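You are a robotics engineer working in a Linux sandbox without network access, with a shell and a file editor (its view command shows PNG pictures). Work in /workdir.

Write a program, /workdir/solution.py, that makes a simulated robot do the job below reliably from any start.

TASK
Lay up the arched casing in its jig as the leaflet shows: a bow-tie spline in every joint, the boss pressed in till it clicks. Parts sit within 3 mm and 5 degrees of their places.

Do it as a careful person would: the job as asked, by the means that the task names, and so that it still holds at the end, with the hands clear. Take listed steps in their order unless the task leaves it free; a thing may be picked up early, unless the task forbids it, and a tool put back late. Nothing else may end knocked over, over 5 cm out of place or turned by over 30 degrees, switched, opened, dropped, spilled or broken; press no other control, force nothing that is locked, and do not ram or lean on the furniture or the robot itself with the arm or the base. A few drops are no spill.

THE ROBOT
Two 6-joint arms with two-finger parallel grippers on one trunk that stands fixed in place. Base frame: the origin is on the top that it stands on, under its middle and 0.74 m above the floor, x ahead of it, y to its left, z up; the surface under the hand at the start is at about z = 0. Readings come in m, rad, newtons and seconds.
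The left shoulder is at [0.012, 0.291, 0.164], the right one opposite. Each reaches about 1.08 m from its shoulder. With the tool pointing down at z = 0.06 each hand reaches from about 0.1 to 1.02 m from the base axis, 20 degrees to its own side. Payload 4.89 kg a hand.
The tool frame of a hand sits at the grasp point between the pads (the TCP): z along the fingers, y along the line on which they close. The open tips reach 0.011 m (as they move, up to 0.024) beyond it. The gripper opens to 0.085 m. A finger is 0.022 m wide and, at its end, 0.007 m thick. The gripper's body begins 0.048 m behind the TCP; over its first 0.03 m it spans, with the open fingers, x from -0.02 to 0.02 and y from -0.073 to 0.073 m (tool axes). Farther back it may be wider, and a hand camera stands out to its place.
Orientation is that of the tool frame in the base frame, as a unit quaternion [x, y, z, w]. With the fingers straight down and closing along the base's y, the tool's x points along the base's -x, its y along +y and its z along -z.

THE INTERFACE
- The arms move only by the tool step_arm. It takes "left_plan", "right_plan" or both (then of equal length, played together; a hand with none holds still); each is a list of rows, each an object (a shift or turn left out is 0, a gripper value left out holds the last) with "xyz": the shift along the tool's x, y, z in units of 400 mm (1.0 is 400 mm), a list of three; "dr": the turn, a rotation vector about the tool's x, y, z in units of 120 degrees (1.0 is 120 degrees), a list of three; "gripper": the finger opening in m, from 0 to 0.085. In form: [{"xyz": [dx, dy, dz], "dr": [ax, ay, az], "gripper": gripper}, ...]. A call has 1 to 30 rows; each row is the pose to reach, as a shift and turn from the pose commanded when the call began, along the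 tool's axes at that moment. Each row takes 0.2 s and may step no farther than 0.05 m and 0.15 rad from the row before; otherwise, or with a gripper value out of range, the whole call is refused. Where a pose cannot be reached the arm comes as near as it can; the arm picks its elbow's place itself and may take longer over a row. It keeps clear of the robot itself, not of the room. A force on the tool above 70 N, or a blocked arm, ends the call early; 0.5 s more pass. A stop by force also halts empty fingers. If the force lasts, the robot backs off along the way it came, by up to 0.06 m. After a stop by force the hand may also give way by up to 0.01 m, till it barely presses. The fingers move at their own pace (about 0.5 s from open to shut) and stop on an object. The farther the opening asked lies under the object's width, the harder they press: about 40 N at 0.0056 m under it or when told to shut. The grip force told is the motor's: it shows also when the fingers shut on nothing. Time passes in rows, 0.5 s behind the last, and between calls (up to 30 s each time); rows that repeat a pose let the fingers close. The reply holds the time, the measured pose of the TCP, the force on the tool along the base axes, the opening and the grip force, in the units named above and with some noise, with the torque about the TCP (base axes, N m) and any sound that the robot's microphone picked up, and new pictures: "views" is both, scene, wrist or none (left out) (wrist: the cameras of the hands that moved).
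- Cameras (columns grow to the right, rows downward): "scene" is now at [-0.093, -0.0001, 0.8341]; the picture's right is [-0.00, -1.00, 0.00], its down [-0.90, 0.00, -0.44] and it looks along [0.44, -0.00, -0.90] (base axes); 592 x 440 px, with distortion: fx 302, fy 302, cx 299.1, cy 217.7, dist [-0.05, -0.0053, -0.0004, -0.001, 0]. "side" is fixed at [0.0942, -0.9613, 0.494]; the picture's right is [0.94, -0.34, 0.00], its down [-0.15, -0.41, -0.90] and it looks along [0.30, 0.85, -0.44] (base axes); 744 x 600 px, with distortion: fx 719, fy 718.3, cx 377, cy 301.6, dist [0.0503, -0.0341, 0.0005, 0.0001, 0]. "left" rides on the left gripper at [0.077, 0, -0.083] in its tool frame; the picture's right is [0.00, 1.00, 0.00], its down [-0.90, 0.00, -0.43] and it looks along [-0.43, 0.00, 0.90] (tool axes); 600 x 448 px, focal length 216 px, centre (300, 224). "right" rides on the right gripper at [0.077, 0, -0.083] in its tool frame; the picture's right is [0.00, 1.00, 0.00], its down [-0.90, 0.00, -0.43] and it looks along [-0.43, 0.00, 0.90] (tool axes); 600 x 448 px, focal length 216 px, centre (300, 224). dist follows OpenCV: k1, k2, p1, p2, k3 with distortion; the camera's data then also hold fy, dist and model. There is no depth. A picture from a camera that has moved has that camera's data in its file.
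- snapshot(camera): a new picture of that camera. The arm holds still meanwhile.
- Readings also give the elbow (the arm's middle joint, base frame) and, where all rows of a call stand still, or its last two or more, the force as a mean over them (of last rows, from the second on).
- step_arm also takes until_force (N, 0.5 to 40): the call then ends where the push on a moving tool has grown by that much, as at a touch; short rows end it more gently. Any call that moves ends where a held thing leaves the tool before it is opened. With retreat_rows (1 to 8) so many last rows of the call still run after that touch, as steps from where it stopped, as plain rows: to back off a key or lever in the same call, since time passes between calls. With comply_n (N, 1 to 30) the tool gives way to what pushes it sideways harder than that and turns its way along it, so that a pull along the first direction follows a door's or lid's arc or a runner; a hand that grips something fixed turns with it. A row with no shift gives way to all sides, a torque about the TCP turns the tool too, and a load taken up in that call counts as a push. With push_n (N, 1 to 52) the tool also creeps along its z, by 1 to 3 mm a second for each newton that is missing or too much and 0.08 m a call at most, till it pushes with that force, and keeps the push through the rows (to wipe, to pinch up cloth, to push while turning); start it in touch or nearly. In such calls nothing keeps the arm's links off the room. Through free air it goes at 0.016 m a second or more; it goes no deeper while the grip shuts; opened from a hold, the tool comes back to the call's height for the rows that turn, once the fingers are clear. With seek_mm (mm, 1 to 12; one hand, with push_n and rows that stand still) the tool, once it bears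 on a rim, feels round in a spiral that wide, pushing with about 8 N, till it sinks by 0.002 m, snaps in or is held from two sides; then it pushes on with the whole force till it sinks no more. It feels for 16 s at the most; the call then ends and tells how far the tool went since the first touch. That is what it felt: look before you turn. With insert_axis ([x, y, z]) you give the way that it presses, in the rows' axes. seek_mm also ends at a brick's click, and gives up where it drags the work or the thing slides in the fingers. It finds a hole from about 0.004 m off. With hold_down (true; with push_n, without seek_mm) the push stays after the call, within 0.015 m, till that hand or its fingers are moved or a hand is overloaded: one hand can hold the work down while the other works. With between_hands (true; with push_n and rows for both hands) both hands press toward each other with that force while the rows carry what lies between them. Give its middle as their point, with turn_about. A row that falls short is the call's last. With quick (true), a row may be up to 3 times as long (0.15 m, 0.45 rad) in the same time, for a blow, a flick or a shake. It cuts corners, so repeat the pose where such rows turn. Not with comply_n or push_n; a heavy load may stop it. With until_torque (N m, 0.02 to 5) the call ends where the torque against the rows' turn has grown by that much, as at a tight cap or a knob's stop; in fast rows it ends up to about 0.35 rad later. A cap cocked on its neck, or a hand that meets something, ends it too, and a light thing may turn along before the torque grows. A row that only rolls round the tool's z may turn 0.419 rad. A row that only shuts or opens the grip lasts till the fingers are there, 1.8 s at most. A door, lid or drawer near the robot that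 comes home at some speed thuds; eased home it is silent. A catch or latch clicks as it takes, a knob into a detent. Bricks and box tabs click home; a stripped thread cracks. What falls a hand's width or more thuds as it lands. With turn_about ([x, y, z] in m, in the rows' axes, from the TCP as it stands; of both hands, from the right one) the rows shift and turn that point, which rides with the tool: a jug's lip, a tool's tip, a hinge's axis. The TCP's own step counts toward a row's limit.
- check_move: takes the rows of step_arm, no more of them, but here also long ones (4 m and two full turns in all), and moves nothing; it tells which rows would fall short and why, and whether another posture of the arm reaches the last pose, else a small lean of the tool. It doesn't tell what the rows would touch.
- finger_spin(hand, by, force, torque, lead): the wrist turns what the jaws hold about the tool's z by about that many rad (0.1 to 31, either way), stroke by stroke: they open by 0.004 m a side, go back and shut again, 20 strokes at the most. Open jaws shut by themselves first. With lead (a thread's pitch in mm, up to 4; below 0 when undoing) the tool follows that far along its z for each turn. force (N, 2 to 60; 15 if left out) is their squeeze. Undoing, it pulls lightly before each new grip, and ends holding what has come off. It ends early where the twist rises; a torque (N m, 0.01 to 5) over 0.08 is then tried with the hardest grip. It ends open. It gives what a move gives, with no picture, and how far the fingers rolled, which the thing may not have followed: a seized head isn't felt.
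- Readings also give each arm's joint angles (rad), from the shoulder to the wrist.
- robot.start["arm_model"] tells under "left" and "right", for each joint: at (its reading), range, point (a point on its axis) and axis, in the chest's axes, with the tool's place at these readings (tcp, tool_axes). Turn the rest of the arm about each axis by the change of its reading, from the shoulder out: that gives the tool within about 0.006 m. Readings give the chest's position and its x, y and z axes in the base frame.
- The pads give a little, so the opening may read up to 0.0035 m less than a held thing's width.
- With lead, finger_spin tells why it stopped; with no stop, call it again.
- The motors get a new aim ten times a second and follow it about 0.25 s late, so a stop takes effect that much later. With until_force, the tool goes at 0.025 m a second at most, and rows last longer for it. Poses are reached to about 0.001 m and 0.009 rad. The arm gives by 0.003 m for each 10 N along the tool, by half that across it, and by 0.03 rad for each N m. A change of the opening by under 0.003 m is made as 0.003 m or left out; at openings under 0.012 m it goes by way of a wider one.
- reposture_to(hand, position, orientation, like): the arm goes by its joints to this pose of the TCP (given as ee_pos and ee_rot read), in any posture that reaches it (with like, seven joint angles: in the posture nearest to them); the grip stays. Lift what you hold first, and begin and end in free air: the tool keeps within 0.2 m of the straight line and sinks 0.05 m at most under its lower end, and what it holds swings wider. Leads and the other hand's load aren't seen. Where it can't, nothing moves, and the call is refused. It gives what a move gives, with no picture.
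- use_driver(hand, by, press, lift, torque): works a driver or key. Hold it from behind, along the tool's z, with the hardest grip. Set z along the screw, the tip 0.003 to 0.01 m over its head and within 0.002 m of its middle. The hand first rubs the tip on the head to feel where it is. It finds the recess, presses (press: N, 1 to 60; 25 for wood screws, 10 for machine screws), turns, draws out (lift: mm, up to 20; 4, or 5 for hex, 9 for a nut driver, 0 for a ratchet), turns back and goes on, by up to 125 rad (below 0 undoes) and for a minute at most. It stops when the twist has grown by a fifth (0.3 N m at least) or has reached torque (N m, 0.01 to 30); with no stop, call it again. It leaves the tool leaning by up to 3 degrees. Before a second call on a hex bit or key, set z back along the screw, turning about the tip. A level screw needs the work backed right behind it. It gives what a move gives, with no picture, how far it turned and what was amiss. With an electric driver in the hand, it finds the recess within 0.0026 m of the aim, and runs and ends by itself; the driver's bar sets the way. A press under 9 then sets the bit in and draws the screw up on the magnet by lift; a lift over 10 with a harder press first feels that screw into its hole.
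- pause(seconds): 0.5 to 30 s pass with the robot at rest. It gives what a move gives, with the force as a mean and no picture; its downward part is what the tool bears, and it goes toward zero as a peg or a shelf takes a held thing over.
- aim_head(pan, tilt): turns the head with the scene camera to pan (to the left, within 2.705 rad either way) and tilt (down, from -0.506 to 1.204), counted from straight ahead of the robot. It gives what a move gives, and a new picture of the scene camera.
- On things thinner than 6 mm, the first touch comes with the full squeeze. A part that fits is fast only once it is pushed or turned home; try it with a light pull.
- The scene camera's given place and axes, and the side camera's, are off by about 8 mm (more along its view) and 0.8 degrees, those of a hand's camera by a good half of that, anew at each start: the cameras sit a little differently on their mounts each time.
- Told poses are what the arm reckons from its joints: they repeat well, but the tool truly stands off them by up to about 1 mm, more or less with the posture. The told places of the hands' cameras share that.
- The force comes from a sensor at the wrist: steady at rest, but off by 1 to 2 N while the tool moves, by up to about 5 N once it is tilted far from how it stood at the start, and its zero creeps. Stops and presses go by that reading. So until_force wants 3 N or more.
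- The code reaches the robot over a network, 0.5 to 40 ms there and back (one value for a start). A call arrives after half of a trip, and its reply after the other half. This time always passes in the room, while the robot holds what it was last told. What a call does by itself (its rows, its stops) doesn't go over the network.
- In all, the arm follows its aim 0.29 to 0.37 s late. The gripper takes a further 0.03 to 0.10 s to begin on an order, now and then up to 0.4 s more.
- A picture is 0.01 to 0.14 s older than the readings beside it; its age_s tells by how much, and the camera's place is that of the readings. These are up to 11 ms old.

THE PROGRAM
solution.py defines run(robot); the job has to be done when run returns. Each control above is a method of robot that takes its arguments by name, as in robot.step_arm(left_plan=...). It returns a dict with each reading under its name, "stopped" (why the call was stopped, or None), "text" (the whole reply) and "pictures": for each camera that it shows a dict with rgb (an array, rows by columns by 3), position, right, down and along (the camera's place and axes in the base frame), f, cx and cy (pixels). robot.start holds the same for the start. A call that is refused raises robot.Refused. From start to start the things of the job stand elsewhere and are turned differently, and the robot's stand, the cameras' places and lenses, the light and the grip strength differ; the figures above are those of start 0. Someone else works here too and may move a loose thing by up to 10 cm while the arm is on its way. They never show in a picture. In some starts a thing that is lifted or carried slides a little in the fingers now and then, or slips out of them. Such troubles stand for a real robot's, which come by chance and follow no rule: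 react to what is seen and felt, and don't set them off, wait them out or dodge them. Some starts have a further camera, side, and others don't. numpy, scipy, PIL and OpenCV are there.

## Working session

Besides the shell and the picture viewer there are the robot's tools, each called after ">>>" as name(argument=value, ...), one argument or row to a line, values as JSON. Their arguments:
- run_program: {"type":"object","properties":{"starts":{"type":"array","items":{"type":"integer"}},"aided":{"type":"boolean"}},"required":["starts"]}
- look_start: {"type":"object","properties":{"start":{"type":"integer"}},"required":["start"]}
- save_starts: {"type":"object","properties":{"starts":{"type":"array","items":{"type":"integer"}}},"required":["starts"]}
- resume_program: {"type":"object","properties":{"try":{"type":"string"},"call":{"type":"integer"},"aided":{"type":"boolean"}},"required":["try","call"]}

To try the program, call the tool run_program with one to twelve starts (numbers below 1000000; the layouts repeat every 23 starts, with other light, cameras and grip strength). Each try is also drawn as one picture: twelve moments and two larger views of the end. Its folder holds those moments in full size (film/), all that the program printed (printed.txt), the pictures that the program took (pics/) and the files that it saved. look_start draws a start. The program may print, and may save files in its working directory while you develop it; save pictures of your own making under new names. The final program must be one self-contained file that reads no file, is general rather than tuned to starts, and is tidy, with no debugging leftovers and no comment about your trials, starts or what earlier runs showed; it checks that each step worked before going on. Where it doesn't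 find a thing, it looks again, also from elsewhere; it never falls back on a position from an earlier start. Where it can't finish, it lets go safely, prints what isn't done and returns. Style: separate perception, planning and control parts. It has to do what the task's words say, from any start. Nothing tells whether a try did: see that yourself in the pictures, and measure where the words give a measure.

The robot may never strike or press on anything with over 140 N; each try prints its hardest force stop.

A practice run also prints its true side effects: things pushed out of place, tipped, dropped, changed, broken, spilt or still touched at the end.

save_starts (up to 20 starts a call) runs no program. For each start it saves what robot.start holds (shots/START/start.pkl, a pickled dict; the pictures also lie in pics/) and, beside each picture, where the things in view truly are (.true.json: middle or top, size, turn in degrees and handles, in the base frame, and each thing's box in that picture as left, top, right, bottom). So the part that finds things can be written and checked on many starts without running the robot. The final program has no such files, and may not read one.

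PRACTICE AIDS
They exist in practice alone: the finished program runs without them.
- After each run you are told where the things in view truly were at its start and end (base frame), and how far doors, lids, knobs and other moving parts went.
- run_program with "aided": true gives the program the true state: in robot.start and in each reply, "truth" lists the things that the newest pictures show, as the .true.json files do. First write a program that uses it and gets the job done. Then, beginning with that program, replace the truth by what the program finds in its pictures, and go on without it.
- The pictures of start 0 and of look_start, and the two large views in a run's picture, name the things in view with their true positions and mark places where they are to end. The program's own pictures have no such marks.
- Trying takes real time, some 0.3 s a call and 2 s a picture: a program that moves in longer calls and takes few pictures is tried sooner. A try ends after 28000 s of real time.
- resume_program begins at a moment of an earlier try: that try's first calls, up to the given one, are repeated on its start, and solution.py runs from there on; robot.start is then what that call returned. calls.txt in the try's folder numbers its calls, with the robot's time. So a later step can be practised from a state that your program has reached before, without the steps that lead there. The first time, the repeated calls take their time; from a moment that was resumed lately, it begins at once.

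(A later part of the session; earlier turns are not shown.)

```bash
cd /workdir; cat src/70_job.py
```

```text
# ======================================================================================================
# The job
# ======================================================================================================

class Setback(Exception):
    """A step did not work, and may be tried again in another way."""


class Stuck(Exception):
    """The job cannot go on."""


class Scout:
    """Takes one hand at a time about the table, with the other parked, and keeps the map up to date."""
    HEAD_AIMS = ((0.0, 1.11), (0.3, 1.0), (-0.3, 1.0), (0.0, 0.85))
    JIG_VIEWS = np.array([[x, y, JIG_TOP] for x, y in ((0.12, 0), (0.12, 0.15), (-0.12, 0.15), (-0.12, 0))])

    def __init__(self, driver):
        self.driver, self.world, self.hand = driver, None, None
        self.mounts = {camera: np.eye(4) for camera in HANDS + ("scene",)}

    # ---- moving about --------------------------------------------------------------------------------

    def withdraw_from_start(self):
        """Raise both hands above everything, and fold the arms away."""
        for hand in HANDS:
            start = self.driver.posture(hand)
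            raised = np.r_[start[:2], max(start[2], 0.33), start[3:]]
            folded = np.r_[start[0], PARKED[1], 0.38, PARKED[3:5], start[5]]
            postures = sampled(hand, [start, raised, folded, PARKED])
            if postures is None or not self.driver.move(hand, Arm(hand, postures).tools[2::2], FASTEST, WIDEST):
                raise Stuck(f"the {hand} arm cannot be folded away")

    def use(self, hand):
        """Make a hand the working one, or none, parking the other."""
        if self.hand not in (None, hand) and not self.travel(PARKED):
            raise Setback(f"the {self.hand} arm cannot get out of the way")
        self.hand = hand

    def travel(self, posture, gap=WIDEST, load=None):
        """Bring the working hand to a posture through free space; load: the points of a part that it carries."""
        driver, hand = self.driver, self.hand
        for _ in range(3):
            path = Space(self.world, hand).path(driver.posture(hand), posture, gap, load)
            if path and driver.move(hand, path + path[-1:], FASTEST, gap if load is None else None):
                return True
            if load is not None and not driver.holding(hand):
                break
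            self.back_off(0.03, until_force=15)
        return False

    def back_off(self, distance=STANDOFF, **options):
        """Leave a part or a place: first straight up, then along the tool's way out."""
        tool = self.driver.told[self.hand]
        self.driver.move(self.hand, [moved(tool, 0.006 * UP), moved(tool, distance * way_out(tool))], 0.015, **options)

    # ---- looking -------------------------------------------------------------------------------------

    def arms(self):
        return [Arm(hand, self.driver.posture(hand), self.driver.gap(hand)) for hand in HANDS]

    def view(self, camera, picture=None, arms=None):
        """A new picture of a camera, or an earlier one with the arms as they stood then."""
        blocks = [corners for arm in arms or self.arms() for corners in robot_blocks(arm, camera)]
        return View(picture or self.driver.picture(camera), self.mounts[camera], blocks + MAST_FOOT + [MAST])

    def look(self):
        """Take a picture with the working hand and bring the map up to date."""
        view = self.view(self.hand)
        self.world.read_close_view(view, self.hand)
        return view

    def look_at(self, point):
        """Look down on a point, from another side than the hand faces now."""
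        for hand in sorted(HANDS, key=lambda hand: hand != self.hand):
            postures, tools = viewpoints(Space(self.world, hand), [point], [0.2], [0, -0.3, 0.3])
            turns = np.array([norm(turn_between(self.driver.tool(hand), tool)) for tool in tools])
            for posture in postures[np.argsort(np.abs(turns - 1))[:2]]:
                self.use(hand)
                if self.travel(posture):
                    return self.look()
        raise Setback("a place cannot be looked at")

    def survey(self):
        """Find the table, the jig and the leaflet from the head, then measure the jig with both hands."""
        for pan, tilt in self.HEAD_AIMS:
            picture = self.driver.aim_head(pan, tilt)
            view = self.view("scene", picture)
            blue = view.table_warmth()
            table = None if blue is None else find_table(view, blue)
            jig, leaflet = (None if table is None else find(view, blue, table) for find in (find_jig, find_leaflet))
            if jig and leaflet:
                break
        else:
            raise Stuck("the jig or the leaflet was not found")
        self.world = World(table, jig, leaflet)
        arms = self.arms()
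        shots = [(hand, shot) for hand in HANDS[::-1] for shot in self._calibrate_hand(hand)]
        for reaches in ((12, 8, 5, 3), (3, 2, 2)):
            self.mounts["scene"] = calibrate([view], self.mounts["scene"], self.world.jig, 1e-5, reaches)[0]
            view = self.view("scene", picture, arms)
        self.world = World(find_table(view, blue), self.world.jig, find_leaflet(view, blue, table) or leaflet)
        self.world.read_overview(view)
        for hand, shot in shots:
            self.world.read_close_view(self.view(hand, *shot), hand)
        self._search_table(14)

    def _calibrate_hand(self, hand):
        """Learn how a hand's camera sits on its mount; returns the pictures taken for it."""
        self.use(hand)
        jig, shots = self.world.jig, []
        for posture in calibration_postures(Space(self.world, hand), jig):
            if self.travel(posture):
                shots.append((self.driver.picture(hand), self.arms()))
        if len(shots) < 3:
            raise Stuck(f"the {hand} hand cannot get a look at the jig")
        self.mounts[hand], jig.pose, _ = calibrate_coarsely([self.view(hand, *shot) for shot in shots], jig)
        views = [self.view(hand, *shot) for shot in shots]
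        self.mounts[hand], jig.pose, support = calibrate(views, self.mounts[hand], jig, 0.02, (4, 3, 2, 2))
        if support < 0.45:
            raise Stuck(f"the {hand} hand's camera does not make out the jig")
        return shots

    def find_missing(self, last_seen):
        """Look for the parts that are not on the map: where one was last seen, all over the table, and on the jig."""
        world = self.world
        if last_seen is not None:
            self._search_about(last_seen * [1, 1, 0] + JIG_TOP * UP)
        if world.lacking():
            self.use(None)
            world.read_overview(self.view("scene"))
            self._search_table(5)
        for point in apply(world.jig.pose, self.JIG_VIEWS):
            self._search_about(point)
        self._search_table(8)

    def _search_about(self, point):
        """Look at a point from two sides, for missing parts on the table and on the jig."""
        views = [self.look_at(point) for _ in range(2) if self.world.lacking()]
        for shape in self.world.lacking():
            self.world.find_on_jig(views, shape, point)

    def _search_table(self, looks):
        """Look with the hands wherever a part is most likely to lie, till all are known."""
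        for _ in range(looks):
            if not self.world.lacking():
                return
            options = [(worth * (1 if hand == self.hand else 0.5), hand, posture, shown) for hand in HANDS
                       for worth, posture, shown in search_views(Space(self.world, hand), self.world)]
            for _, hand, posture, shown in sorted(options, key=lambda option: -option[0]):
                self.use(hand)
                if self.travel(posture):
                    self.look()
                    self.world.doubt[shown] *= 0.4
                    break


class Joiner(Scout):
    """Fills the slots one by one.

    load: the part in the fingers, as it lay before, and its carry; tried: the tool poses used for the present slot.
    """
    TRIES_PER_SLOT = 20

    def __init__(self, driver):
        super().__init__(driver)
        self.load, self.tried, self.last_seen = None, [], None

    def assemble(self):
        self.withdraw_from_start()
        self.survey()
        for slot in self.world.slots:
            self.fill(slot)
        self.review()

    def fill(self, slot):
        """Bring a part into a slot, by way of a free spot on the table if it cannot be taken there directly."""
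        self.tried, trouble = [], "no way to it was found"
        for _ in range(self.TRIES_PER_SLOT):
            try:
                if self.load:
                    self.put_aside()
                if self.last_seen is not None or not any(part.shape is slot.shape for part in self.world.loose):
                    last_seen, self.last_seen = self.last_seen, None
                    self.find_missing(last_seen)
                part, carry = self.choose(slot)
                if carry.kind == "drag":
                    self.drag(part, carry)
                elif carry.kind == "shift":
                    self.take(part, carry)
                    self.set_down(carry.goal)
                else:
                    self.take(part, carry)
                    self.seat(slot)
            except Setback as setback:
                trouble = setback
            if slot.part:
                return
        raise Stuck(f"at the {slot.name}, {trouble}")

    def choose(self, slot):
        """The cheapest untried carry that brings a part into a slot, or else to a better place; with its part."""
        parts = [part for part in self.world.loose if part.shape is slot.shape]
        if not parts:
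            raise Setback(f"no {slot.shape.name} was found")
        all_moves = [Moves(self.world, hand, part) for part in parts for hand in HANDS]
        for direct in (True, False):
            options = []
            for moves in all_moves:
                way = norm(moves.part.middle - self.driver.tool(moves.hand)[:3, 3])
                extra = 0.9 * (moves.hand != self.hand) + 0.5 * way - 20 * moves.part.propped
                for carries in [moves.to_slot(slot)] if direct else [moves.to_table(), moves.by_dragging()]:
                    carry = self._first_untried(carries, moves.part.pose)
                    options += [(carry.cost + extra, moves.part, carry)] if carry else []
            if options:
                return min(options, key=lambda option: option[0])[1:]
        self.tried = []
        for part in parts:
            self.look_at(part.middle)
        raise Setback(f"no {slot.shape.name} can be reached")

    def _first_untried(self, carries, *poses):
        """The first carry whose tool pose, at its goal and at these poses of the part, was not used before."""
        for carry in carries:
            tools = [pose @ carry.hold for pose in (carry.goal, *poses)]
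            if not any(hand == carry.hand and alike(tool, other) for hand, other in self.tried for tool in tools):
                return carry
        return None

    # ---- picking up and putting down -----------------------------------------------------------------

    def go_over(self, tool, gap):
        """Bring the hand to where it can go straight in to a tool pose; False if it cannot."""
        load = self.load and apply(inv(self.load[1].hold), self.load[0].shape.corners)
        arrived = self.travel(posture_for(self.hand, moved(tool, STANDOFF * way_out(tool))), gap, load)
        self.check_load()
        return arrived and self.driver.can_reach(self.hand, [moved(tool, 0.03 * way_out(tool)), tool])

    def hover(self, tool, gap):
        """Go over a tool pose, or strike it off."""
        if not self.go_over(tool, gap):
            self.tried.append((self.hand, tool))
            raise Setback("the hand cannot get there")

    def check_load(self):
        """Notice if the carried part has left the fingers."""
        if self.load and not self.driver.holding(self.hand):
            self.lose(self.load[0].shape, self.driver.tool(self.hand)[:3, 3])
            self.back_off(0.04)
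            raise Setback("a part slipped out of the fingers")

    def lose(self, shape, last_seen):
        """Note that a part has to be looked for, and may have fallen over."""
        self.load, self.last_seen = None, last_seen
        self.world.upset.add(shape)

    def approach(self, part, carry):
        """Look at a part from close by, then bring the fingers to it; returns the part as it is known now."""
        driver, hand = self.driver, carry.hand
        self.use(hand)
        self.hover(part.pose @ carry.hold, carry.opening)
        self.tried.append((hand, part.pose @ carry.hold))
        self.look()
        seen = self.world.same_part(part)
        if seen is None:
            self.last_seen = part.middle
            raise Setback("a part is not where it was")
        if not Moves(self.world, hand, seen).has_room(carry):
            raise Setback("there is no room for the fingers")
        tool = seen.pose @ carry.hold
        driver.move(hand, [moved(tool, 0.035 * way_out(tool))])
        if not driver.move(hand, [tool], until_force=8):
            self.give_up_on(seen, "the fingers met something")
        return seen

    def give_up_on(self, part, reason):
        """Leave a part that did not feel as expected, and see how it lies."""
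        self.back_off()
        self.world.upset.add(part.shape)
        self.last_seen = part.middle
        self.look()
        raise Setback(reason)

    def take(self, part, carry):
        """Grip a part and lift it."""
        part = self.approach(part, carry)
        hold = settled_hold(inv(part.pose) @ self.driver.tool(self.hand), carry.hold)
        width = self.driver.fingers(self.hand, 0)
        # A fallen part is known less exactly, and any firm hold will do to bring it into the open.
        if not self.driver.holding(self.hand) or (part.upright and abs(width - carry.width) > 0.004):
            self.driver.fingers(self.hand, carry.opening)
            self.give_up_on(part, "the fingers did not shut on the part")
        self.world.loose.remove(part)
        self.load = part, carry._replace(hold=hold)
        self.back_off()
        self.check_load()

    def let_go(self):
        """Open the fingers as far as there is room, and leave the carried part; returns its pose as felt."""
        self.check_load()
        (_, carry), self.load = self.load, None
        tool = self.driver.tool(self.hand)
        roomy = Space(self.world, self.hand).room_along(moved(tool, 0.002 * UP)[None], carry.opening)[0] > 0
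        self.driver.fingers(self.hand, carry.opening if roomy else carry.width + RELEASE)
        self.back_off()
        return tool @ inv(carry.hold)

    def set_down(self, goal):
        """Stand the carried part on the table, and see how it stands."""
        part, carry = self.load
        tool = goal @ carry.hold
        self.hover(tool, carry.width)
        self.driver.move(self.hand, [moved(tool, 0.03 * way_out(tool))])
        self.driver.move(self.hand, [moved(tool, 0.003 * UP), moved(tool, -0.005 * UP)], until_force=5)
        self.let_go()
        self.expect(Thing(part.shape, goal))

    def put_aside(self):
        """Be rid of a part that could not be seated as it is held."""
        part, carry = self.load
        carry = self._first_untried(Moves(self.world, self.hand, part).to_table(carry))
        self.set_down(carry.goal if carry else part.pose)

    def expect(self, part):
        """Put a part on the map where the hand has left it, unless it may have moved on, and check it."""
        if not part.propped:
            self.world.loose.append(part)
        self.world.upset.add(part.shape)
        self.last_seen = part.middle
        self.look()

    def drag(self, part, carry):
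        """Slide a part over the table, with the shut fingertips pressing on its top."""
        part = self.approach(part, carry)
        start = self.driver.tool(self.hand)[:3, 3]
        self.driver.press(self.hand, 5, 6, slide=(carry.goal - part.pose)[:3, 3] * [1, 1, 0])
        shift = (self.driver.tool(self.hand)[:3, 3] - start) * [1, 1, 0]
        self.back_off()
        self.world.loose.remove(part)
        self.expect(Thing(part.shape, moved(part.pose, shift)))

    # ---- seating -------------------------------------------------------------------------------------

    def seat(self, slot):
        """Put the carried part into its slot, and check that it sits there."""
        driver, hand, shape = self.driver, self.hand, slot.shape
        part, carry = self.load
        lift = flat(z=shape.proud)
        hold = inv(self.world.place_of(slot) @ lift) @ carry.goal @ carry.hold
        driver.sounds.clear()
        for _ in range(3):
            self.hover(self.world.place_of(slot) @ lift @ hold, carry.width)
            view = self.view(hand)
            hold = measure_hold(view, driver.tool(hand), shape, hold, carry.width)
            if hold is None:
                raise Setback("the part cannot be made out in the fingers")
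            self.load = part, carry._replace(hold=hold)
            goal = self.world.goal_for(view, slot, Thing(shape, driver.tool(hand) @ inv(hold)))
            if goal is None:
                raise Setback("the slot cannot be made out")
            tool = goal @ lift @ hold
            if Space(self.world, hand).room_along(moved(tool, 0.002 * UP)[None], carry.width)[0] < -0.002:
                raise Setback("the part has shifted too far in the fingers")
            if self.insert(shape, goal @ lift, hold):
                break
            self.back_off()
        else:
            raise Setback("the part does not go in")
        felt = self.let_go()
        self.last_seen = felt[:3, 3]
        proud = shape in (SPLINE, BOSS) and self.press_home(slot) > 0.0025
        if shape is BOSS and self._clicked():
            slot.part = Thing(shape, self.world.place_of(slot))
        else:
            self.confirm(slot, felt, proud)

    def insert(self, shape, goal, hold):
        """Lower a part into its place by feel; True if it went all the way."""
        driver, hand = self.driver, self.hand

        def at(outward, above):
            return goal @ flat(0, outward, above) @ hold

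        def offset():
            return (inv(goal) @ driver.tool(hand) @ inv(hold))[:3, 3]

        entry = shape.sunk - shape.proud + 0.0025
        if shape is SEGMENT:
            # A segment is a wedge: brought in from outside the arch, it clears its neighbours and lines them up.
            driver.move(hand, [at(0.01, THICK + 0.008)])
            if not driver.move(hand, [at(0.01, entry), at(0, entry)], until_force=8) and offset()[1] > 0.002:
                return False
        else:
            driver.move(hand, [at(0, entry + 0.012)])
        driver.align(hand, at(0, entry))
        driver.move(hand, [at(0, -0.001)], 0.003, until_force=10)
        self.check_load()
        if offset()[2] > 0.0015:
            driver.press(hand, 10)
        if offset()[2] > 0.0015:
            driver.press(hand, 12, seek_mm=3)
            if shape is SEGMENT:
                driver.move(hand, [moved(driver.told[hand], -offset()[0] * goal[:3, 0])], until_force=5)
        return offset()[2] < 0.0025

    def press_home(self, slot):
        """Press on a part with the shut fingertips, the boss till it clicks; returns how high it is felt to stand."""
        driver, hand, shape = self.driver, self.hand, slot.shape
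        options = presses(Space(self.world, hand), Thing(shape, self.world.place_of(slot)).crown, [0, 0.15, -0.15])
        options.sort(key=lambda option: option[0] + 0.3 * norm(turn_between(option[1], driver.told[hand])))
        driver.fingers(hand, 0)
        tool = next((tool for _, tool in options[:4] if self.go_over(tool, 0)), None)
        if tool is None:
            return shape.proud
        driver.move(hand, [moved(tool, 0.016 * UP)])
        driver.move(hand, [moved(tool, shape.proud * UP)], until_force=5)
        for force in (35, 50) if shape is BOSS else (10,):
            driver.press(hand, force, 12 if shape is BOSS else 4)
            if self._clicked():
                break
        height = driver.tool(hand)[2, 3] - tool[2, 3]
        self.back_off()
        return height

    def _clicked(self):
        return bool(self.driver.sounds) and self.driver.sounds[-1] != "pop"

    def confirm(self, slot, felt, proud):
        """See whether a part sits in its slot, from a second side if in doubt; proud: it was felt to stand too high."""
        part, seated = self.world.inspect(self.view(self.hand), slot, felt)
        if proud or not seated:
            part, seated = self.world.inspect(self.look_at(felt[:3, 3]), slot, felt)
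        if seated and not proud:
            slot.part = part
        elif part:
            self.world.loose.append(part)
            raise Setback("the part does not sit in its slot")
        else:
            self.lose(slot.shape, felt[:3, 3])
            raise Setback("the part is not seen in its slot")

    # ---- ending --------------------------------------------------------------------------------------

    def review(self):
        """Look the finished arch over, and strike out any part that is not seen to sit in its slot."""
        unseen = list(self.world.slots)
        for slot in 2 * self.world.slots:
            if slot in unseen:
                view = self.look_at(slot.part.middle)
                unseen = [other for other in unseen if not self.world.shows_seated(view, other)]
        for slot in unseen:
            slot.part = None

    def wind_up(self):
        """Put down whatever is still held, and fold the arms away."""
        for _ in range(3):
            try:
                if self.load:
                    self.put_aside()
                return self.use(None)
            except Setback:
                continue
        if self.load:
            self.driver.move(self.hand, [moved(self.driver.told[self.hand], -0.3 * UP)], until_force=5)
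            self.driver.fingers(self.hand, self.load[1].opening)
            self.back_off()


def run(robot):
    joiner = Joiner(Driver(robot))
    for step in (joiner.assemble, joiner.wind_up):
        try:
            step()
        except Exception as reason:  # whatever ends the job early, the hands still have to let go and withdraw
            print(f"Stopped: {reason}.")
    slots = joiner.world.slots if joiner.world else make_slots()
    missing = [slot.name for slot in slots if not slot.part]
    print("Not done: " + ", ".join(missing) + "." if missing else "The casing is laid up, and the boss is home.")
```

```bash
cd /workdir; cat src/60_control.py; cat src/90_dev.py
```

```text
# ======================================================================================================
# Control: turning poses into the robot's rows
# ======================================================================================================

class Driver:
    """Moves the hands through given tool poses, and keeps what they were last told and what was heard."""
    SHIFT_UNIT, TURN_UNIT, ROWS_PER_CALL = 0.4, 120 * DEG, 20

    def __init__(self, robot):
        self.robot, self.reading, self.sounds = robot, robot.start, []
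        self.told = {hand: self.tool(hand) for hand in HANDS}

    def tool(self, hand):
        return rigid(self.reading[f"{hand}_ee_pos"], Rotation.from_quat(self.reading[f"{hand}_ee_rot"]).as_rotvec())

    def posture(self, hand):
        return posture_for(hand, self.tool(hand))

    def gap(self, hand):
        return float(np.clip(self.reading[f"{hand}_finger_gap"], 0, WIDEST))

    def holding(self, hand):
        return self.gap(hand) > 0.006 and self.reading[f"{hand}_gripper_force"] > 5

    def picture(self, camera):
        return self.robot.snapshot(camera=camera)["pictures"][camera]

    def aim_head(self, pan, tilt):
        return self.robot.aim_head(pan=pan, tilt=tilt)["pictures"]["scene"]

    def can_reach(self, hand, tools):
        return "fall short" not in self.robot.check_move(**self._plan(hand, tools))["text"]

    def _plan(self, hand, tools, gap=None):
        """The argument of a call that leads a hand through some tool poses."""
        rows = [{"xyz": (np.round((inv(self.told[hand]) @ tool)[:3, 3], 4) / self.SHIFT_UNIT).tolist(),
                 "dr": (turn_between(self.told[hand], tool) / self.TURN_UNIT).tolist()} for tool in tools]
        return {f"{hand}_plan": rows if gap is None else [dict(row, gripper=float(gap)) for row in rows]}

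    def _steps(self, hand, goals, step):
        """Poses that lead straight from goal to goal, no more than a step apart."""
        tools = [self.told[hand]]
        for goal in goals:
            start = tools[-1]
            rows = int(max(norm(goal[:3, 3] - start[:3, 3]) / step, norm(turn_between(start, goal)) / 0.148)) + 1
            tools += [blend(start, goal, (k + 1) / rows) for k in range(rows)]
        return tools[1:]

    def move(self, hand, goals, step=0.02, gap=None, **options):
        """Go straight from pose to pose, at most a step per row; True if the last was reached without a stop."""
        tools = self._steps(hand, goals, step)
        for first in range(0, len(tools), self.ROWS_PER_CALL):
            rows = tools[first:first + self.ROWS_PER_CALL]
            self.reading = self.robot.step_arm(**self._plan(hand, rows, gap), **options)
            self.sounds += re.findall(r"snap|click|pop", "".join(re.findall(r"heard:.*", self.reading["text"])))
            tool = self.tool(hand)
            arrived = norm(tool[:3, 3] - rows[-1][:3, 3]) < 0.004 and norm(turn_between(tool, rows[-1])) < 0.04
            if self.reading["stopped"] or not arrived:
                self.told[hand] = tool
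                return False
            self.told[hand] = blend(rows[-1], tool, 0.25)
        return True

    def align(self, hand, goal):
        """Go to a nearby pose, and correct what the arm misses it by."""
        self.move(hand, [goal])
        for _ in range(2):
            miss = goal[:3, 3] - self.tool(hand)[:3, 3]
            if norm(miss[:2]) < 0.0006 or norm(miss) > 0.004:
                break
            self.move(hand, [moved(self.told[hand], 0.6 * miss)])

    def fingers(self, hand, gap):
        """Open or shut the fingers, again if a stop halts them; returns the opening that they come to."""
        if not self.move(hand, [self.told[hand]], gap=gap):
            self.move(hand, [self.told[hand]], gap=gap)
        return self.gap(hand)

    def press(self, hand, force, rows=4, slide=None, **options):
        """Push straight down with a force for some rows, and then keep the push through a slide, if one is given."""
        tool = self.told[hand]
        goals = [tool] * rows + ([] if slide is None else [moved(tool, slide)])
        self.move(hand, goals, 0.01, push_n=force, insert_axis=(-tool[2, :3]).tolist(), **options)
        self.told[hand] = self.tool(hand)



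# ---------------------------------------------------------------- development recorder (not in the final file)
import pickle, sys, time, traceback
np.set_printoptions(precision=1, suppress=True, linewidth=200)
_LOG, _CALLS, _LINES = [], [0], []


def _say(*a):
    line = ' '.join(str(x) for x in (f'#{_CALLS[0]}',) + a)
    _LINES.append(line)
    if _ECHO[0]: print(line, flush=True)
_ECHO = [False]
_SABOTAGE = 0


def _pose(T):
    return f"({T[0,3]*1000:.1f},{T[1,3]*1000:.1f},{T[2,3]*1000:.1f} yaw{np.degrees(np.arctan2(T[1,0],T[0,0])):.1f} tilt{np.degrees(np.arccos(np.clip(T[2,2],-1,1))):.1f})"


def _d(a, b):
    return f"{(inv(a) @ b)[:3,3]*1000}mm {np.degrees(turn_between(a, b))}deg"


class _Rec:
    def __init__(s, r):
        s.r, s.start, s.Refused, s.last = r, r.start, r.Refused, r.start
        s.rng = np.random.default_rng(int(r.start['pictures']['scene']['rgb'].sum()))
        _LOG.append(('start', {}, s._strip(r.start)))

    @staticmethod
    def _strip(rep):
        out = dict(rep)
        out['pictures'] = {c: dict(p, rgb=cv2.imencode('.png', np.ascontiguousarray(p['rgb']))[1]) for c, p in (rep.get('pictures') or {}).items()}
        return out

    def __getattr__(s, name):
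        def call(**kw):
            _CALLS[0] += 1
            if name == 'step_arm' and _SABOTAGE and not _ECHO[0] and len(kw) == 1:
                (key, rows), = kw.items(); h = key[:-5]; last = s.last
                g = last[h + '_finger_gap']; p = _SABOTAGE * (0.25 if g > 0.04 else 2 if 0.023 < g < 0.03 else 1)
                if last[h + '_gripper_force'] > 10 and g > 0.008 and len(rows) > 4 and last[h + '_ee_pos'][2] > 0.07 and s.rng.random() < p and _TROUBLE.count('SAB') < 7:
                    n = int(s.rng.integers(len(rows) // 3, len(rows))); _say('SABOTAGE'); _TROUBLE.append('SAB')
                    rows = rows + rows[-1:] * max(0, n + 6 - len(rows))
                    kw = {key: [dict(r, gripper=0.085 if k < n + 2 else 0.0) if k >= n else r for k, r in enumerate(rows)]}
            rep = getattr(s.r, name)(**kw)
            if name == 'step_arm': s.last = rep
            if not _ECHO[0]: _LOG.append((name, kw, s._strip(rep)))
            extra = [l for l in rep['text'].split('\n') if l and not l.startswith(('left_', 'right_', 'chest', 'head', 'clock', 'right joints', 'left joints', 'stops so far'))]
            if name == 'step_arm' and (extra or rep['stopped']) or name == 'check_move' and 'short' in rep['text']:
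                h = 'left' if 'left_plan' in kw else 'right'
                _say('   ', name, {k: v for k, v in kw.items() if 'plan' not in k and k != 'insert_axis'}, [e.replace('the force on the tool changed by as much as was asked', 'TOUCH').split('; the commanded')[0] for e in extra], rep.get(h + '_ee_pos'), rep.get(h + '_ft_force'), rep.get(h + '_finger_gap'))
            return rep
        return call


def _spy(owner, name, show, before=None):
    f = owner[name] if isinstance(owner, dict) else getattr(owner, name)
    def g(*a, **k):
        if before and before(*a, **k): _say(before(*a, **k))
        r = f(*a, **k)
        t = show and show(r, *a, **k)
        if t: _say(t)
        return r
    if isinstance(owner, dict): owner[name] = g
    else: setattr(owner, name, g)


_G = globals()
_spy(_G, 'calibrate', lambda r, v, m, j, s, reaches: reaches[0] < 6 and f"calibrate n{len(v)} {_d(np.eye(4), r[0])} jig {_pose(r[1])} support {r[2]:.2f}")
_spy(_G, 'measure_hold', lambda r, v, t, s, h, w: f"  hold {'NONE' if r is None else _d(h, r)}")
_spy(World, 'goal_for', lambda r, w, v, s, c: f"  goal {'NONE' if r is None else _d(w.jig.pose @ s.pose, r)}")
_spy(World, 'inspect', lambda r, w, v, s, g: f"  inspect {s.name} {'NONE' if r[0] is None else _d(w.jig.pose @ s.pose, r[0].pose)} {r[1]}")
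_spy(Scout, 'look', lambda r, j: f"  look {j.hand} {len(j.world.loose)} known, lacking {[s.name for s in j.world.lacking()]} strays {len(j.world.strays)}")
_spy(Joiner, 'choose', lambda r, j, s: f"{r[1].kind.upper()} {r[0].shape.name} {_pose(r[0].pose)} {r[1].hand} w{r[1].width} cost {r[1].cost:.1f} lean {np.degrees(np.arccos(min(1, -(r[0].pose @ r[1].hold)[2, 2]))):.0f} -> {_pose(r[1].goal)}")
_spy(Joiner, 'insert', lambda r, j, s, g, h: f"  insert {r} {_d(g, j.driver.tool(j.hand) @ inv(h))}")
_spy(Joiner, 'press_home', lambda r, j, s: f"  pressed {r*1000:.1f}")
_COCK = 0
_insert, _cocked = Joiner.insert, set()
def _cock(j, shape, goal, hold):
    key = tuple(goal[:2, 3].round(2))
    if not _COCK or shape is not SPLINE or any(norm(np.array(k) - goal[:2, 3]) < 0.02 for k in _cocked): return _insert(j, shape, goal, hold)
    _cocked.add(key); by = (0.0025, -0.0025, 0.004, -0.002, 0.003, -0.004)[len(_cocked) % 6]; _say('COCK', by)
    j.driver.move(j.hand, [goal @ flat(0, by, 0.025) @ hold]); j.driver.move(j.hand, [goal @ flat(0, by, 0) @ hold], 0.003, until_force=14)
    return True
Joiner.insert = _cock
_spy(Joiner, 'fill', None, lambda j, s: f"== {s.name} t={j.driver.reading['clock']}")
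_spy(Joiner, 'set_down', None, lambda j, g: f"  set down at {_pose(g)}")
_spy(Scout, 'travel', lambda r, *a, **k: not r and '  TRAVEL FAILED')
_spy(Scout, 'find_missing', None, lambda j, p: j.world.lacking() and f"FIND MISSING {[s.name for s in j.world.lacking()]} {p}")
_spy(World, 'find_on_jig', lambda r, w, v, s, c: f"  on jig {s.name}: {s not in w.lacking() and _pose(w.loose[-1].pose)}")
_TROUBLE = []
def _setback(s, text): _say('SETBACK', text); _TROUBLE.append(f'#{_CALLS[0]} {text}'); Exception.__init__(s, text)
Setback.__init__ = _setback
_ARRANGE = []


def _arrange(j):
    """Put parts into odd rests, to practise the way back."""
    identify = World._identify
    def keep(w, view, signed, blob, shapes, expected=None):
        if not expected or expected.upright: return identify(w, view, signed, blob, shapes, expected)
        return Thing(expected.shape, fit_thing([view], expected, w.things(), level_spread(0.004, 0.12), 0.005)[0], 0.1)
    World._identify = keep
    for name, chain in _ARRANGE:
        if name == 'stop': raise Stuck('arranged')
        shape = next(s for s in PART_SHAPES if s.name == name); at = None
        for index in chain:
            rest = shape.rests[index]; options = []
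            parts = [p for p in j.world.loose if p.shape is shape and (p.upright if at is None else norm((p.middle - at)[:2]) < 0.04)]
            for part in parts:
                spots = spread_out(*free_spots(j.world, part), 0.05, 14)
                goals = [(flat(*spot, turn) @ rest, cost) for spot, cost in spots for turn in np.arange(12) * np.pi / 6]
                for hand in HANDS:
                    m = Moves(j.world, hand, part)
                    options += [(c.cost + (hand != j.hand), part, c) for c in (m._ending_at(m._picks('shift', rest, 0.003, 62 * DEG)[:8], goals)[:1] if goals else [])]
            if not options: _say('ARRANGE no way', name, index); break
            _, part, carry = min(options, key=lambda o: o[0]); _say('ARRANGE', name, index, _pose(part.pose), carry.hand, carry.width, '->', _pose(carry.goal))
            try:
                j.take(part, carry); j.set_down(carry.goal); at = Thing(shape, carry.goal).middle
                for _ in range(4 if index and _ARRANGE[-1][0] == 'stop' else 1): j.look_at(at)
                _say('ARRANGED', [_pose(p.pose) for p in j.world.loose if norm((p.middle - at)[:2]) < 0.04])
            except Setback:
                if j.load: j.put_aside()
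                break
    World._identify = identify
_spy(Scout, 'survey', lambda r, j: _arrange(j))
_run = run


def run(robot):
    t0 = time.time()
    try:
        _run(_Rec(robot))
    except Exception:
        _say(traceback.format_exc()); print(traceback.format_exc()[-1200:])
    finally:
        if not _ECHO[0]:
            pickle.dump(_LOG, open('calls.pkl', 'wb'))
            open('log.txt', 'w').write('\n'.join(_LINES) + '\n')
            print(_CALLS[0], 'calls', round(time.time() - t0), 's real', round(time.process_time()), 's cpu', '; '.join(t.replace('a part slipped out of the fingers', 'slip') for t in _TROUBLE)[:400])
```

>>> run_program(
  starts=[41,36,38,5],
  aided=true,
)

```text
start 41: the program ran to its end; ended at 769 s after 493 calls; force stops 0; side effects: none; picture: runs/021_start41/film.png
truly, at the start (base frame, m): tapered keystone middle [0.547, -0.431, 0.015], turned 137.0 degrees; reeded impost block middle [0.391, -0.643, 0.011], turned 174.0 degrees; reeded impost block middle [0.485, -0.597, 0.011], turned 4.0 degrees; curved casing segment middle [0.258, 0.189, 0.011], turned -58.0 degrees; curved casing segment middle [0.118, 0.177, 0.011], turned 43.0 degrees; curved casing segment middle [0.398, 0.158, 0.011], turned 0.0 degrees; curved casing segment middle [0.384, 0.349, 0.011], turned -61.0 degrees; bow-tie spline middle [0.142, -0.151, 0.012], turned -120.0 degrees; bow-tie spline middle [0.234, -0.476, 0.012], turned -131.0 degrees; bow-tie spline middle [0.285, -0.413, 0.012], turned 145.0 degrees; bow-tie spline middle [0.082, -0.229, 0.012], turned 136.0 degrees; bow-tie spline middle [0.391, -0.389, 0.012], turned 140.0 degrees; bow-tie spline middle [0.334, -0.503, 0.012], turned 152.0 degrees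; round walnut boss middle [0.044, -0.567, 0.01], turned -7.0 degrees; leaflet middle [0.626, -0.023, 0.133], turned -88.0 degrees; glued panel middle [0.4, -0.98, 0.07], turned 0.0 degrees
truly, at the end (base frame, m): tapered keystone middle [0.422, -0.129, 0.033], turned -90.0 degrees; reeded impost block middle [0.232, 0.024, 0.029], turned -90.0 degrees; reeded impost block middle [0.232, -0.284, 0.029], turned -90.0 degrees; curved casing segment middle [0.307, -0.271, 0.029], turned -160.0 degrees; curved casing segment middle [0.308, 0.011, 0.029], turned -20.0 degrees; curved casing segment middle [0.387, -0.204, 0.029], turned -120.0 degrees; curved casing segment middle [0.387, -0.056, 0.029], turned -61.0 degrees; bow-tie spline middle [0.255, -0.284, 0.042], turned 90.0 degrees; bow-tie spline middle [0.408, -0.105, 0.042], turned 9.0 degrees; bow-tie spline middle [0.255, 0.024, 0.042], turned 91.0 degrees; bow-tie spline middle [0.356, -0.012, 0.042], turned 50.0 degrees; bow-tie spline middle [0.355, -0.248, 0.042], turned -49.0 degrees; bow-tie spline middle [0.408, -0.154, 0.042], turned -9.0 degrees; round walnut boss middle [0.445, -0.129, 0.05], turned -112.0 degrees
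The casing is laid up, and the boss is home.
493 calls 587 s real 57 s cpu #41 a part is not where it was; #215 the part does not sit in its slot; #264 the part does not sit in its slot; #312 the part does not sit in its slot; #369 the part does not sit in its slot; #394 the part does not sit in its slot; #404 the part cannot be made out in the fingers

start 36: the program ran to its end; ended at 832 s after 508 calls; force stops 0; side effects: none; picture: runs/021_start36/film.png
truly, at the start (base frame, m): tapered keystone middle [0.347, -0.363, 0.015], turned 145.0 degrees; reeded impost block middle [0.234, -0.442, 0.011], turned 1.0 degrees; reeded impost block middle [0.617, -0.39, 0.011], turned -16.0 degrees; curved casing segment middle [0.276, 0.254, 0.011], turned 32.0 degrees; curved casing segment middle [0.205, 0.371, 0.011], turned -171.0 degrees; curved casing segment middle [0.443, 0.204, 0.011], turned -10.0 degrees; curved casing segment middle [0.452, 0.328, 0.011], turned -9.0 degrees; bow-tie spline middle [0.114, -0.165, 0.012], turned -100.0 degrees; bow-tie spline middle [0.26, -0.506, 0.012], turned -12.0 degrees; bow-tie spline middle [0.177, -0.354, 0.012], turned 76.0 degrees; bow-tie spline middle [0.433, -0.414, 0.012], turned -165.0 degrees; bow-tie spline middle [0.349, -0.576, 0.012], turned 126.0 degrees; bow-tie spline middle [0.233, -0.358, 0.012], turned 85.0 degrees; round walnut boss middle [0.137, -0.564, 0.01], turned 175.0 degrees; glued panel middle [0.4, -0.93, 0.07], turned 0.0 degrees; leaflet middle [0.622, -0.066, 0.133], turned -90.0 degrees
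truly, at the end (base frame, m): tapered keystone middle [0.422, -0.081, 0.033], turned -90.0 degrees; reeded impost block middle [0.231, 0.074, 0.029], turned -90.0 degrees; reeded impost block middle [0.232, -0.234, 0.029], turned -90.0 degrees; curved casing segment middle [0.308, -0.221, 0.029], turned -160.0 degrees; curved casing segment middle [0.387, -0.007, 0.029], turned -60.0 degrees; curved casing segment middle [0.387, -0.154, 0.029], turned -119.0 degrees; curved casing segment middle [0.307, 0.061, 0.029], turned -20.0 degrees; bow-tie spline middle [0.256, -0.234, 0.042], turned 90.0 degrees; bow-tie spline middle [0.256, 0.074, 0.042], turned -90.0 degrees; bow-tie spline middle [0.408, -0.056, 0.042], turned -171.0 degrees; bow-tie spline middle [0.356, -0.198, 0.042], turned 131.0 degrees; bow-tie spline middle [0.408, -0.105, 0.042], turned -10.0 degrees; bow-tie spline middle [0.356, 0.037, 0.042], turned -130.0 degrees; round walnut boss middle [0.445, -0.081, 0.05], turned 107.0 degrees
The casing is laid up, and the boss is home.
508 calls 648 s real 54 s cpu #79 there is no room for the fingers; #221 the part does not sit in its slot; #231 the part has shifted too far in the fingers; #289 the part does not sit in its slot; #367 the part does not sit in its slot; #416 the part does not sit in its slot; #418 no spline can be reached; #443 the part does not sit in its slot

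start 38: the program ran to its end; ended at 767 s after 468 calls; force stops 0; side effects: none; picture: runs/021_start38/film.png
truly, at the start (base frame, m): tapered keystone middle [0.136, -0.252, 0.015], turned -85.0 degrees; reeded impost block middle [0.539, -0.35, 0.011], turned -70.0 degrees; reeded impost block middle [0.296, -0.266, 0.011], turned -102.0 degrees; curved casing segment middle [0.238, 0.335, 0.011], turned 18.0 degrees; curved casing segment middle [0.35, 0.514, 0.011], turned -146.0 degrees; curved casing segment middle [0.401, 0.297, 0.011], turned -4.0 degrees; curved casing segment middle [0.581, 0.39, 0.011], turned 115.0 degrees; bow-tie spline middle [0.229, -0.498, 0.012], turned -81.0 degrees; bow-tie spline middle [0.371, -0.528, 0.012], turned 93.0 degrees; bow-tie spline middle [0.385, -0.328, 0.012], turned -37.0 degrees; bow-tie spline middle [0.417, -0.209, 0.012], turned -127.0 degrees; bow-tie spline middle [0.31, -0.423, 0.012], turned -21.0 degrees; bow-tie spline middle [0.468, -0.325, 0.012], turned -139.0 degrees; round walnut boss middle [0.428, -0.501, 0.01], turned 88.0 degrees; leaflet middle [0.628, 0.021, 0.133], turned -92.0 degrees
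truly, at the end (base frame, m): tapered keystone middle [0.422, 0.02, 0.033], turned -90.0 degrees; reeded impost block middle [0.231, 0.174, 0.029], turned -90.0 degrees; reeded impost block middle [0.232, -0.134, 0.029], turned -90.0 degrees; curved casing segment middle [0.307, -0.121, 0.029], turned -160.0 degrees; curved casing segment middle [0.308, 0.161, 0.029], turned -20.0 degrees; curved casing segment middle [0.387, -0.053, 0.029], turned -119.0 degrees; curved casing segment middle [0.387, 0.094, 0.029], turned -60.0 degrees; bow-tie spline middle [0.408, 0.044, 0.042], turned -171.0 degrees; bow-tie spline middle [0.256, 0.174, 0.042], turned 90.0 degrees; bow-tie spline middle [0.256, -0.134, 0.042], turned 90.0 degrees; bow-tie spline middle [0.355, 0.138, 0.042], turned 50.0 degrees; bow-tie spline middle [0.408, -0.004, 0.042], turned 171.0 degrees; bow-tie spline middle [0.356, -0.097, 0.042], turned 131.0 degrees; round walnut boss middle [0.445, 0.02, 0.05], turned -9.0 degrees
The casing is laid up, and the boss is home.
468 calls 583 s real 63 s cpu #80 the fingers met something; #235 the part does not sit in its slot; #285 the part does not sit in its slot; #347 there is no room for the fingers; #373 the part does not sit in its slot

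start 5: the program ran to its end; ended at 736 s after 470 calls; force stops 0; side effects: none; picture: runs/021_start5/film.png
truly, at the start (base frame, m): tapered keystone middle [0.474, -0.372, 0.015], turned 31.0 degrees; reeded impost block middle [0.12, -0.287, 0.011], turned -153.0 degrees; reeded impost block middle [0.211, -0.477, 0.011], turned -1.0 degrees; curved casing segment middle [0.333, 0.236, 0.011], turned -56.0 degrees; curved casing segment middle [0.19, 0.384, 0.011], turned -87.0 degrees; curved casing segment middle [0.561, 0.283, 0.011], turned 22.0 degrees; curved casing segment middle [0.393, 0.46, 0.011], turned -172.0 degrees; bow-tie spline middle [0.316, -0.27, 0.012], turned -50.0 degrees; bow-tie spline middle [0.216, -0.563, 0.012], turned 159.0 degrees; bow-tie spline middle [0.254, -0.282, 0.012], turned -17.0 degrees; bow-tie spline middle [0.357, -0.373, 0.012], turned 170.0 degrees; bow-tie spline middle [0.101, -0.13, 0.012], turned -144.0 degrees; bow-tie spline middle [0.486, -0.276, 0.012], turned 79.0 degrees; round walnut boss middle [0.442, -0.579, 0.01], turned -66.0 degrees; leaflet middle [0.62, -0.027, 0.133], turned -89.0 degrees; glued panel middle [0.4, -0.88, 0.07], turned 0.0 degrees
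truly, at the end (base frame, m): tapered keystone middle [0.422, -0.031, 0.033], turned -90.0 degrees; reeded impost block middle [0.231, -0.184, 0.029], turned -90.0 degrees; reeded impost block middle [0.231, 0.124, 0.029], turned -90.0 degrees; curved casing segment middle [0.308, -0.171, 0.029], turned -160.0 degrees; curved casing segment middle [0.387, 0.044, 0.029], turned -60.0 degrees; curved casing segment middle [0.307, 0.111, 0.029], turned -20.0 degrees; curved casing segment middle [0.387, -0.104, 0.029], turned -120.0 degrees; bow-tie spline middle [0.356, 0.088, 0.042], turned -130.0 degrees; bow-tie spline middle [0.408, -0.006, 0.042], turned 9.0 degrees; bow-tie spline middle [0.255, 0.124, 0.042], turned -90.0 degrees; bow-tie spline middle [0.408, -0.055, 0.042], turned -10.0 degrees; bow-tie spline middle [0.356, -0.148, 0.042], turned 131.0 degrees; bow-tie spline middle [0.255, -0.184, 0.042], turned -90.0 degrees; round walnut boss middle [0.445, -0.031, 0.05], turned -158.0 degrees
The casing is laid up, and the boss is home.
470 calls 576 s real 63 s cpu #156 the fingers met something; #159 the hand cannot get there; #232 the part does not sit in its slot; #242 the part has shifted too far in the fingers; #300 there is no room for the fingers; #324 the part does not sit in its slot; #373 the part does not sit in its slot
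```

```bash
cd /workdir; for s in 41 36 38 5; do echo "--- $s"; grep -E "COCK|pressed|inspect (.*spline|boss|round)|SETBACK" runs/021_start$s/log.txt | cut -c1-130; done | head -220
```

```text
--- 41
#41 SETBACK a part is not where it was
#177 COCK -0.0025
#188   pressed 0.3
#189   inspect bottom right spline [ 0.3 -1.   0. ]mm [0. 0. 0.]deg True
#201 COCK 0.004
#212   pressed 9.6
#213   inspect middle right spline [-0.1  2.7  9.9]mm [ 0.2  0.  -0.6]deg False
#215   inspect middle right spline [ 1.4 -0.   0. ]mm [0.  0.1 0.3]deg True
#215 SETBACK the part does not sit in its slot
#237   pressed 0.0
#238   inspect middle right spline [ 1.3 -0.2  0.2]mm [-0.   0.1  0.1]deg True
#250 COCK -0.002
#261   pressed 9.6
#262   inspect top right spline [-0.1 -2.4  9.3]mm [-0.4 -0.2  0.3]deg False
#264   inspect top right spline [ 0.  -2.4  9.3]mm [-0.5 -0.1 -0.7]deg False
#264 SETBACK the part does not sit in its slot
#286   pressed 0.3
#287   inspect top right spline [-0.1 -0.9  0.1]mm [-0.1  0.   0.7]deg True
#297 COCK 0.003
#308   pressed 9.6
#309   inspect bottom left spline [0.2 3.  8.6]mm [ 0.4 -0.3  0.5]deg False
#312   inspect bottom left spline [0.6 3.6 8.8]mm [ 0.4 -0.4  0.2]deg False
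#312 SETBACK the part does not sit in its slot
#337   pressed 0.4
#338   inspect bottom left spline [ 0.1 -0.3  0. ]mm [-0.  -0.   0.1]deg True
#355 COCK -0.004
#366   pressed 9.9
#367   inspect middle left spline [ 0.2 -3.4  9.5]mm [-0.2  0.2 -0. ]deg False
#369   inspect middle left spline [-1.2  0.5 -0. ]mm [-0.2 -0.1 -0.3]deg True
#369 SETBACK the part does not sit in its slot
#391   pressed 7.3
#392   inspect middle left spline [ 0.2 -0.4  0. ]mm [ 0.  -0.   0.2]deg True
#394   inspect middle left spline [-0.4  0.   0. ]mm [ 0.  -0.   0.6]deg True
#394 SETBACK the part does not sit in its slot
#404 SETBACK the part cannot be made out in the fingers
#434   pressed 0.5
#435   inspect middle left spline [ 0.7 -0.1 -0. ]mm [ 0.1 -0.   0.4]deg True
#448 COCK 0.0025
#459   pressed 0.5
#460   inspect top left spline [ 0.2 -0.3  0.1]mm [ 0.   0.  -0.1]deg True
#485   pressed 0.4
#487   inspect middle right spline [-0.1 -0.7  0.1]mm [0.1 0.  0.1]deg True
#487   inspect top right spline [ 0. -0.  0.]mm [ 0.1  0.  -0.3]deg True
#487   inspect middle left spline [-1.3 -0.2  4.8]mm [16.1 -0.1 -0.3]deg False
#487   inspect top left spline [1.5 0.7 0. ]mm [-0.1  0.1  0.3]deg True
#487   inspect boss [-0.5  0.9  0. ]mm [-0.   0.1 -0. ]deg True
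#489   inspect bottom right spline [ 0.3  0.1 -0. ]mm [-0.1  0.1 -0.6]deg True
#491   inspect bottom left spline [-0.1  1.  -0. ]mm [-0.  -0.   0.5]deg True
#491   inspect middle left spline [ 0.5  0.7 -0.1]mm [-0.1  0.   0.1]deg True
--- 36
#79 SETBACK there is no room for the fingers
#185 COCK -0.0025
#196   pressed 0.2
#197   inspect bottom right spline [-0.1 -0.3  0. ]mm [ 0.  0. -0.]deg True
#207 COCK 0.004
#218   pressed 9.6
#219   inspect middle right spline [-0.1  3.4  8.8]mm [ 0.4 -0.4  0.2]deg False
#221   inspect middle right spline [-0.1  0.6 -0. ]mm [0.  0.1 0. ]deg True
#221 SETBACK the part does not sit in its slot
#231 SETBACK the part has shifted too far in the fingers
#261   pressed 0.2
#262   inspect middle right spline [ 0.1 -0.   0. ]mm [ 0.  -0.  -0.1]deg True
#274 COCK -0.002
#285   pressed 9.6
#286   inspect top right spline [ 0.8 -1.1  9.4]mm [-0.1 -0.2  0.1]deg False
#289   inspect top right spline [ 0.8 -0.1  0. ]mm [ 0.2 -0.  -0.2]deg True
#289 SETBACK the part does not sit in its slot
#311   pressed 0.4
#312   inspect top right spline [-0.5  0.   0. ]mm [ 0.  -0.   0.2]deg True
#324 COCK 0.003
#335   pressed 0.3
#336   inspect bottom left spline [0.1 0.5 0. ]mm [-0.1  0.   0.5]deg True
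#353 COCK -0.004
#364   pressed 10.0
#365   inspect middle left spline [-0.5 -4.1 10.1]mm [-0.5 -0.1 -0.1]deg False
#367   inspect middle left spline [-0.5 -4.4 10. ]mm [-0.5 -0.1  0. ]deg False
#367 SETBACK the part does not sit in its slot
#390   pressed 0.5
#391   inspect middle left spline [-0.4 -0.8  0. ]mm [ 0.1 -0.  -0. ]deg True
#402 COCK 0.0025
#413   pressed 9.9
#414   inspect top left spline [-0.1  2.2  9. ]mm [ 0.3 -0.3 -0.4]deg False
#416   inspect top left spline [ 0.6 -0.2  0.1]mm [-0.1  0.3  0.1]deg True
#416 SETBACK the part does not sit in its slot
#418 SETBACK no spline can be reached
#440   pressed 9.7
#441   inspect top left spline [-0.  -1.4  0.2]mm [ 0.1 -0.1  1. ]deg True
#443   inspect top left spline [0.6 0.1 0.1]mm [-0.2  0.3  0.6]deg True
#443 SETBACK the part does not sit in its slot
#467   pressed 0.4
#468   inspect top left spline [-0.1 -0.7  0.1]mm [-0.  -0.   0.3]deg True
#495   pressed 0.3
#497   inspect middle right spline [ 0.3 -0.3  0.1]mm [-0.   0.   0.2]deg True
#497   inspect top right spline [-0.  -0.2  0. ]mm [ 0.1  0.  -0.2]deg True
#497   inspect middle left spline NONE False
#497   inspect top left spline [0.4 0.4 0. ]mm [-0.  -0.1  1. ]deg True
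#497   inspect boss [0.4 0.9 0.1]mm [-0.1  0.   0. ]deg True
#499   inspect bottom right spline [-0.1 -0.4  0.1]mm [-0.  -0.1  0.1]deg True
#502   inspect bottom left spline [0.5 0.4 0.1]mm [-0.   0.  -0.2]deg True
#502   inspect middle left spline NONE False
#505   inspect middle left spline [-0.2  0.5  0.1]mm [-0.  -0.   0.2]deg True
--- 38
#80 SETBACK the fingers met something
#199 COCK -0.0025
#210   pressed 1.1
#211   inspect bottom right spline [ 0.1 -0.1  0. ]mm [-0.   0.   0.2]deg True
#221 COCK 0.004
#232   pressed 10.4
#233   inspect middle right spline [-0.5  2.6  8.5]mm [ 0.1  0.1 -0. ]deg False
#235   inspect middle right spline [-0.2 -0.2 -0. ]mm [ 0.   0.2 -0. ]deg True
#235 SETBACK the part does not sit in its slot
#259   pressed 1.1
#260   inspect middle right spline [-0.6  0.  -0. ]mm [-0. -0.  0.]deg True
#271 COCK -0.002
#282   pressed 10.4
#283   inspect top right spline [ 0.7 -1.8  7.9]mm [-0.2  0.1  0.7]deg False
#285   inspect top right spline [ 0.4 -2.4  7.8]mm [-0.1 -0.   0. ]deg False
#285 SETBACK the part does not sit in its slot
#307   pressed 1.2
#308   inspect top right spline [ 0.3 -0.4  0.1]mm [-0.   0.   0.3]deg True
#322 COCK 0.003
#333   pressed -0.3
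#334   inspect bottom left spline [0.  0.4 0. ]mm [-0.  -0.   0.2]deg True
#347 SETBACK there is no room for the fingers
#359 COCK -0.004
#370   pressed 9.3
#371   inspect middle left spline [ 0.3 -3.3  9. ]mm [-0.2  0.2  0.6]deg False
#373   inspect middle left spline [ 0.1 -3.3  9.2]mm [-0.4  0.2  0.4]deg False
#373 SETBACK the part does not sit in its slot
#395   pressed -0.1
#396   inspect middle left spline [-0.4  0.6  0. ]mm [-0. -0.  0.]deg True
#421 COCK 0.0025
#432   pressed 0.0
#433   inspect top left spline [0.1 0.2 0. ]mm [ 0.   0.1 -0.1]deg True
#458   pressed 0.1
#461   inspect top right spline [ 0.5 -0.5  0.1]mm [ 0.  -0.1 -0.6]deg True
#461   inspect middle left spline [-0.4  0.6  0.1]mm [-0.1 -0.   0.1]deg True
#461   inspect top left spline [ 0.1 -0.   0.1]mm [-0. -0. -0.]deg True
#461   inspect boss [0.  0.7 0.1]mm [-0.  0. -0.]deg True
#463   inspect bottom right spline [ 0.2 -0.   0. ]mm [0. 0. 0.]deg True
#463   inspect middle right spline [-0.4 -0.1 -0. ]mm [-0.1 -0.1  0.2]deg True
#465   inspect bottom left spline [0.3 0.3 0. ]mm [-0.   0.1 -0.1]deg True
--- 5
#156 SETBACK the fingers met something
#159 SETBACK the hand cannot get there
#196 COCK -0.0025
#207   pressed 1.0
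#208   inspect bottom right spline [ 0.2 -0.8  0. ]mm [0.  0.  0.3]deg True
#218 COCK 0.004
#229   pressed 10.6
#230   inspect middle right spline [0.1 4.1 9.3]mm [ 0.4  0.1 -0.1]deg False
#232   inspect middle right spline [0.3 0.7 0. ]mm [-0.   0.1 -0.1]deg True
#232 SETBACK the part does not sit in its slot
#242 SETBACK the part has shifted too far in the fingers
#273   pressed 0.9
#274   inspect middle right spline [ 0.2 -0.4 -0.1]mm [0.1 0.  0.2]deg True
#285 COCK -0.002
#296   pressed 0.8
#297   inspect top right spline [ 0.  -0.4  0. ]mm [ 0. -0.  0.]deg True
#300 SETBACK there is no room for the fingers
#310 COCK 0.003
#321   pressed 10.2
#322   inspect bottom left spline [0.8 3.2 9.3]mm [ 0.1 -0.3 -0.8]deg False
#324   inspect bottom left spline [0.5 3.5 9.3]mm [ 0.2 -0.2 -0.2]deg False
#324 SETBACK the part does not sit in its slot
#348   pressed 1.2
#349   inspect bottom left spline [0.7 0.9 0.1]mm [-0.1  0.   0. ]deg True
#359 COCK -0.004
#370   pressed 10.5
#371   inspect middle left spline [ 0.4 -2.5  8.7]mm [-0.2 -0.1  0.4]deg False
#373   inspect middle left spline [ 0.5 -1.8  9.1]mm [-0.4 -0.1  0.2]deg False
#373 SETBACK the part does not sit in its slot
#395   pressed 0.9
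#396   inspect middle left spline [0.3 1.1 0.1]mm [-0.1  0.   0.1]deg True
#423 COCK 0.0025
#434   pressed 0.8
#435   inspect top left spline [-0.5  0.5  0. ]mm [-0.1  0.   0.1]deg True
#462   pressed 1.3
#464   inspect middle right spline [-0.1 -0.7  0.1]mm [0.  0.  0.1]deg True
#464   inspect top right spline [-1.  -0.3  0.1]mm [ 0.  -0.1 -0.2]deg True
#464   inspect middle left spline [0.2 1.1 0.2]mm [-0.1  0.   0.1]deg True
#464   inspect top left spline [0.  0.5 0.1]mm [-0.1 -0.  -0.1]deg True
#464   inspect boss [0.1 0.8 0.2]mm [-0.1 -0.  -0. ]deg True
#466   inspect bottom right spline [ 0.  -0.5  0. ]mm [ 0.  0. -0.]deg True
#468   inspect bottom left spline [ 0.4  0.9 -0.1]mm [-0.1  0.2  0.2]deg True
```

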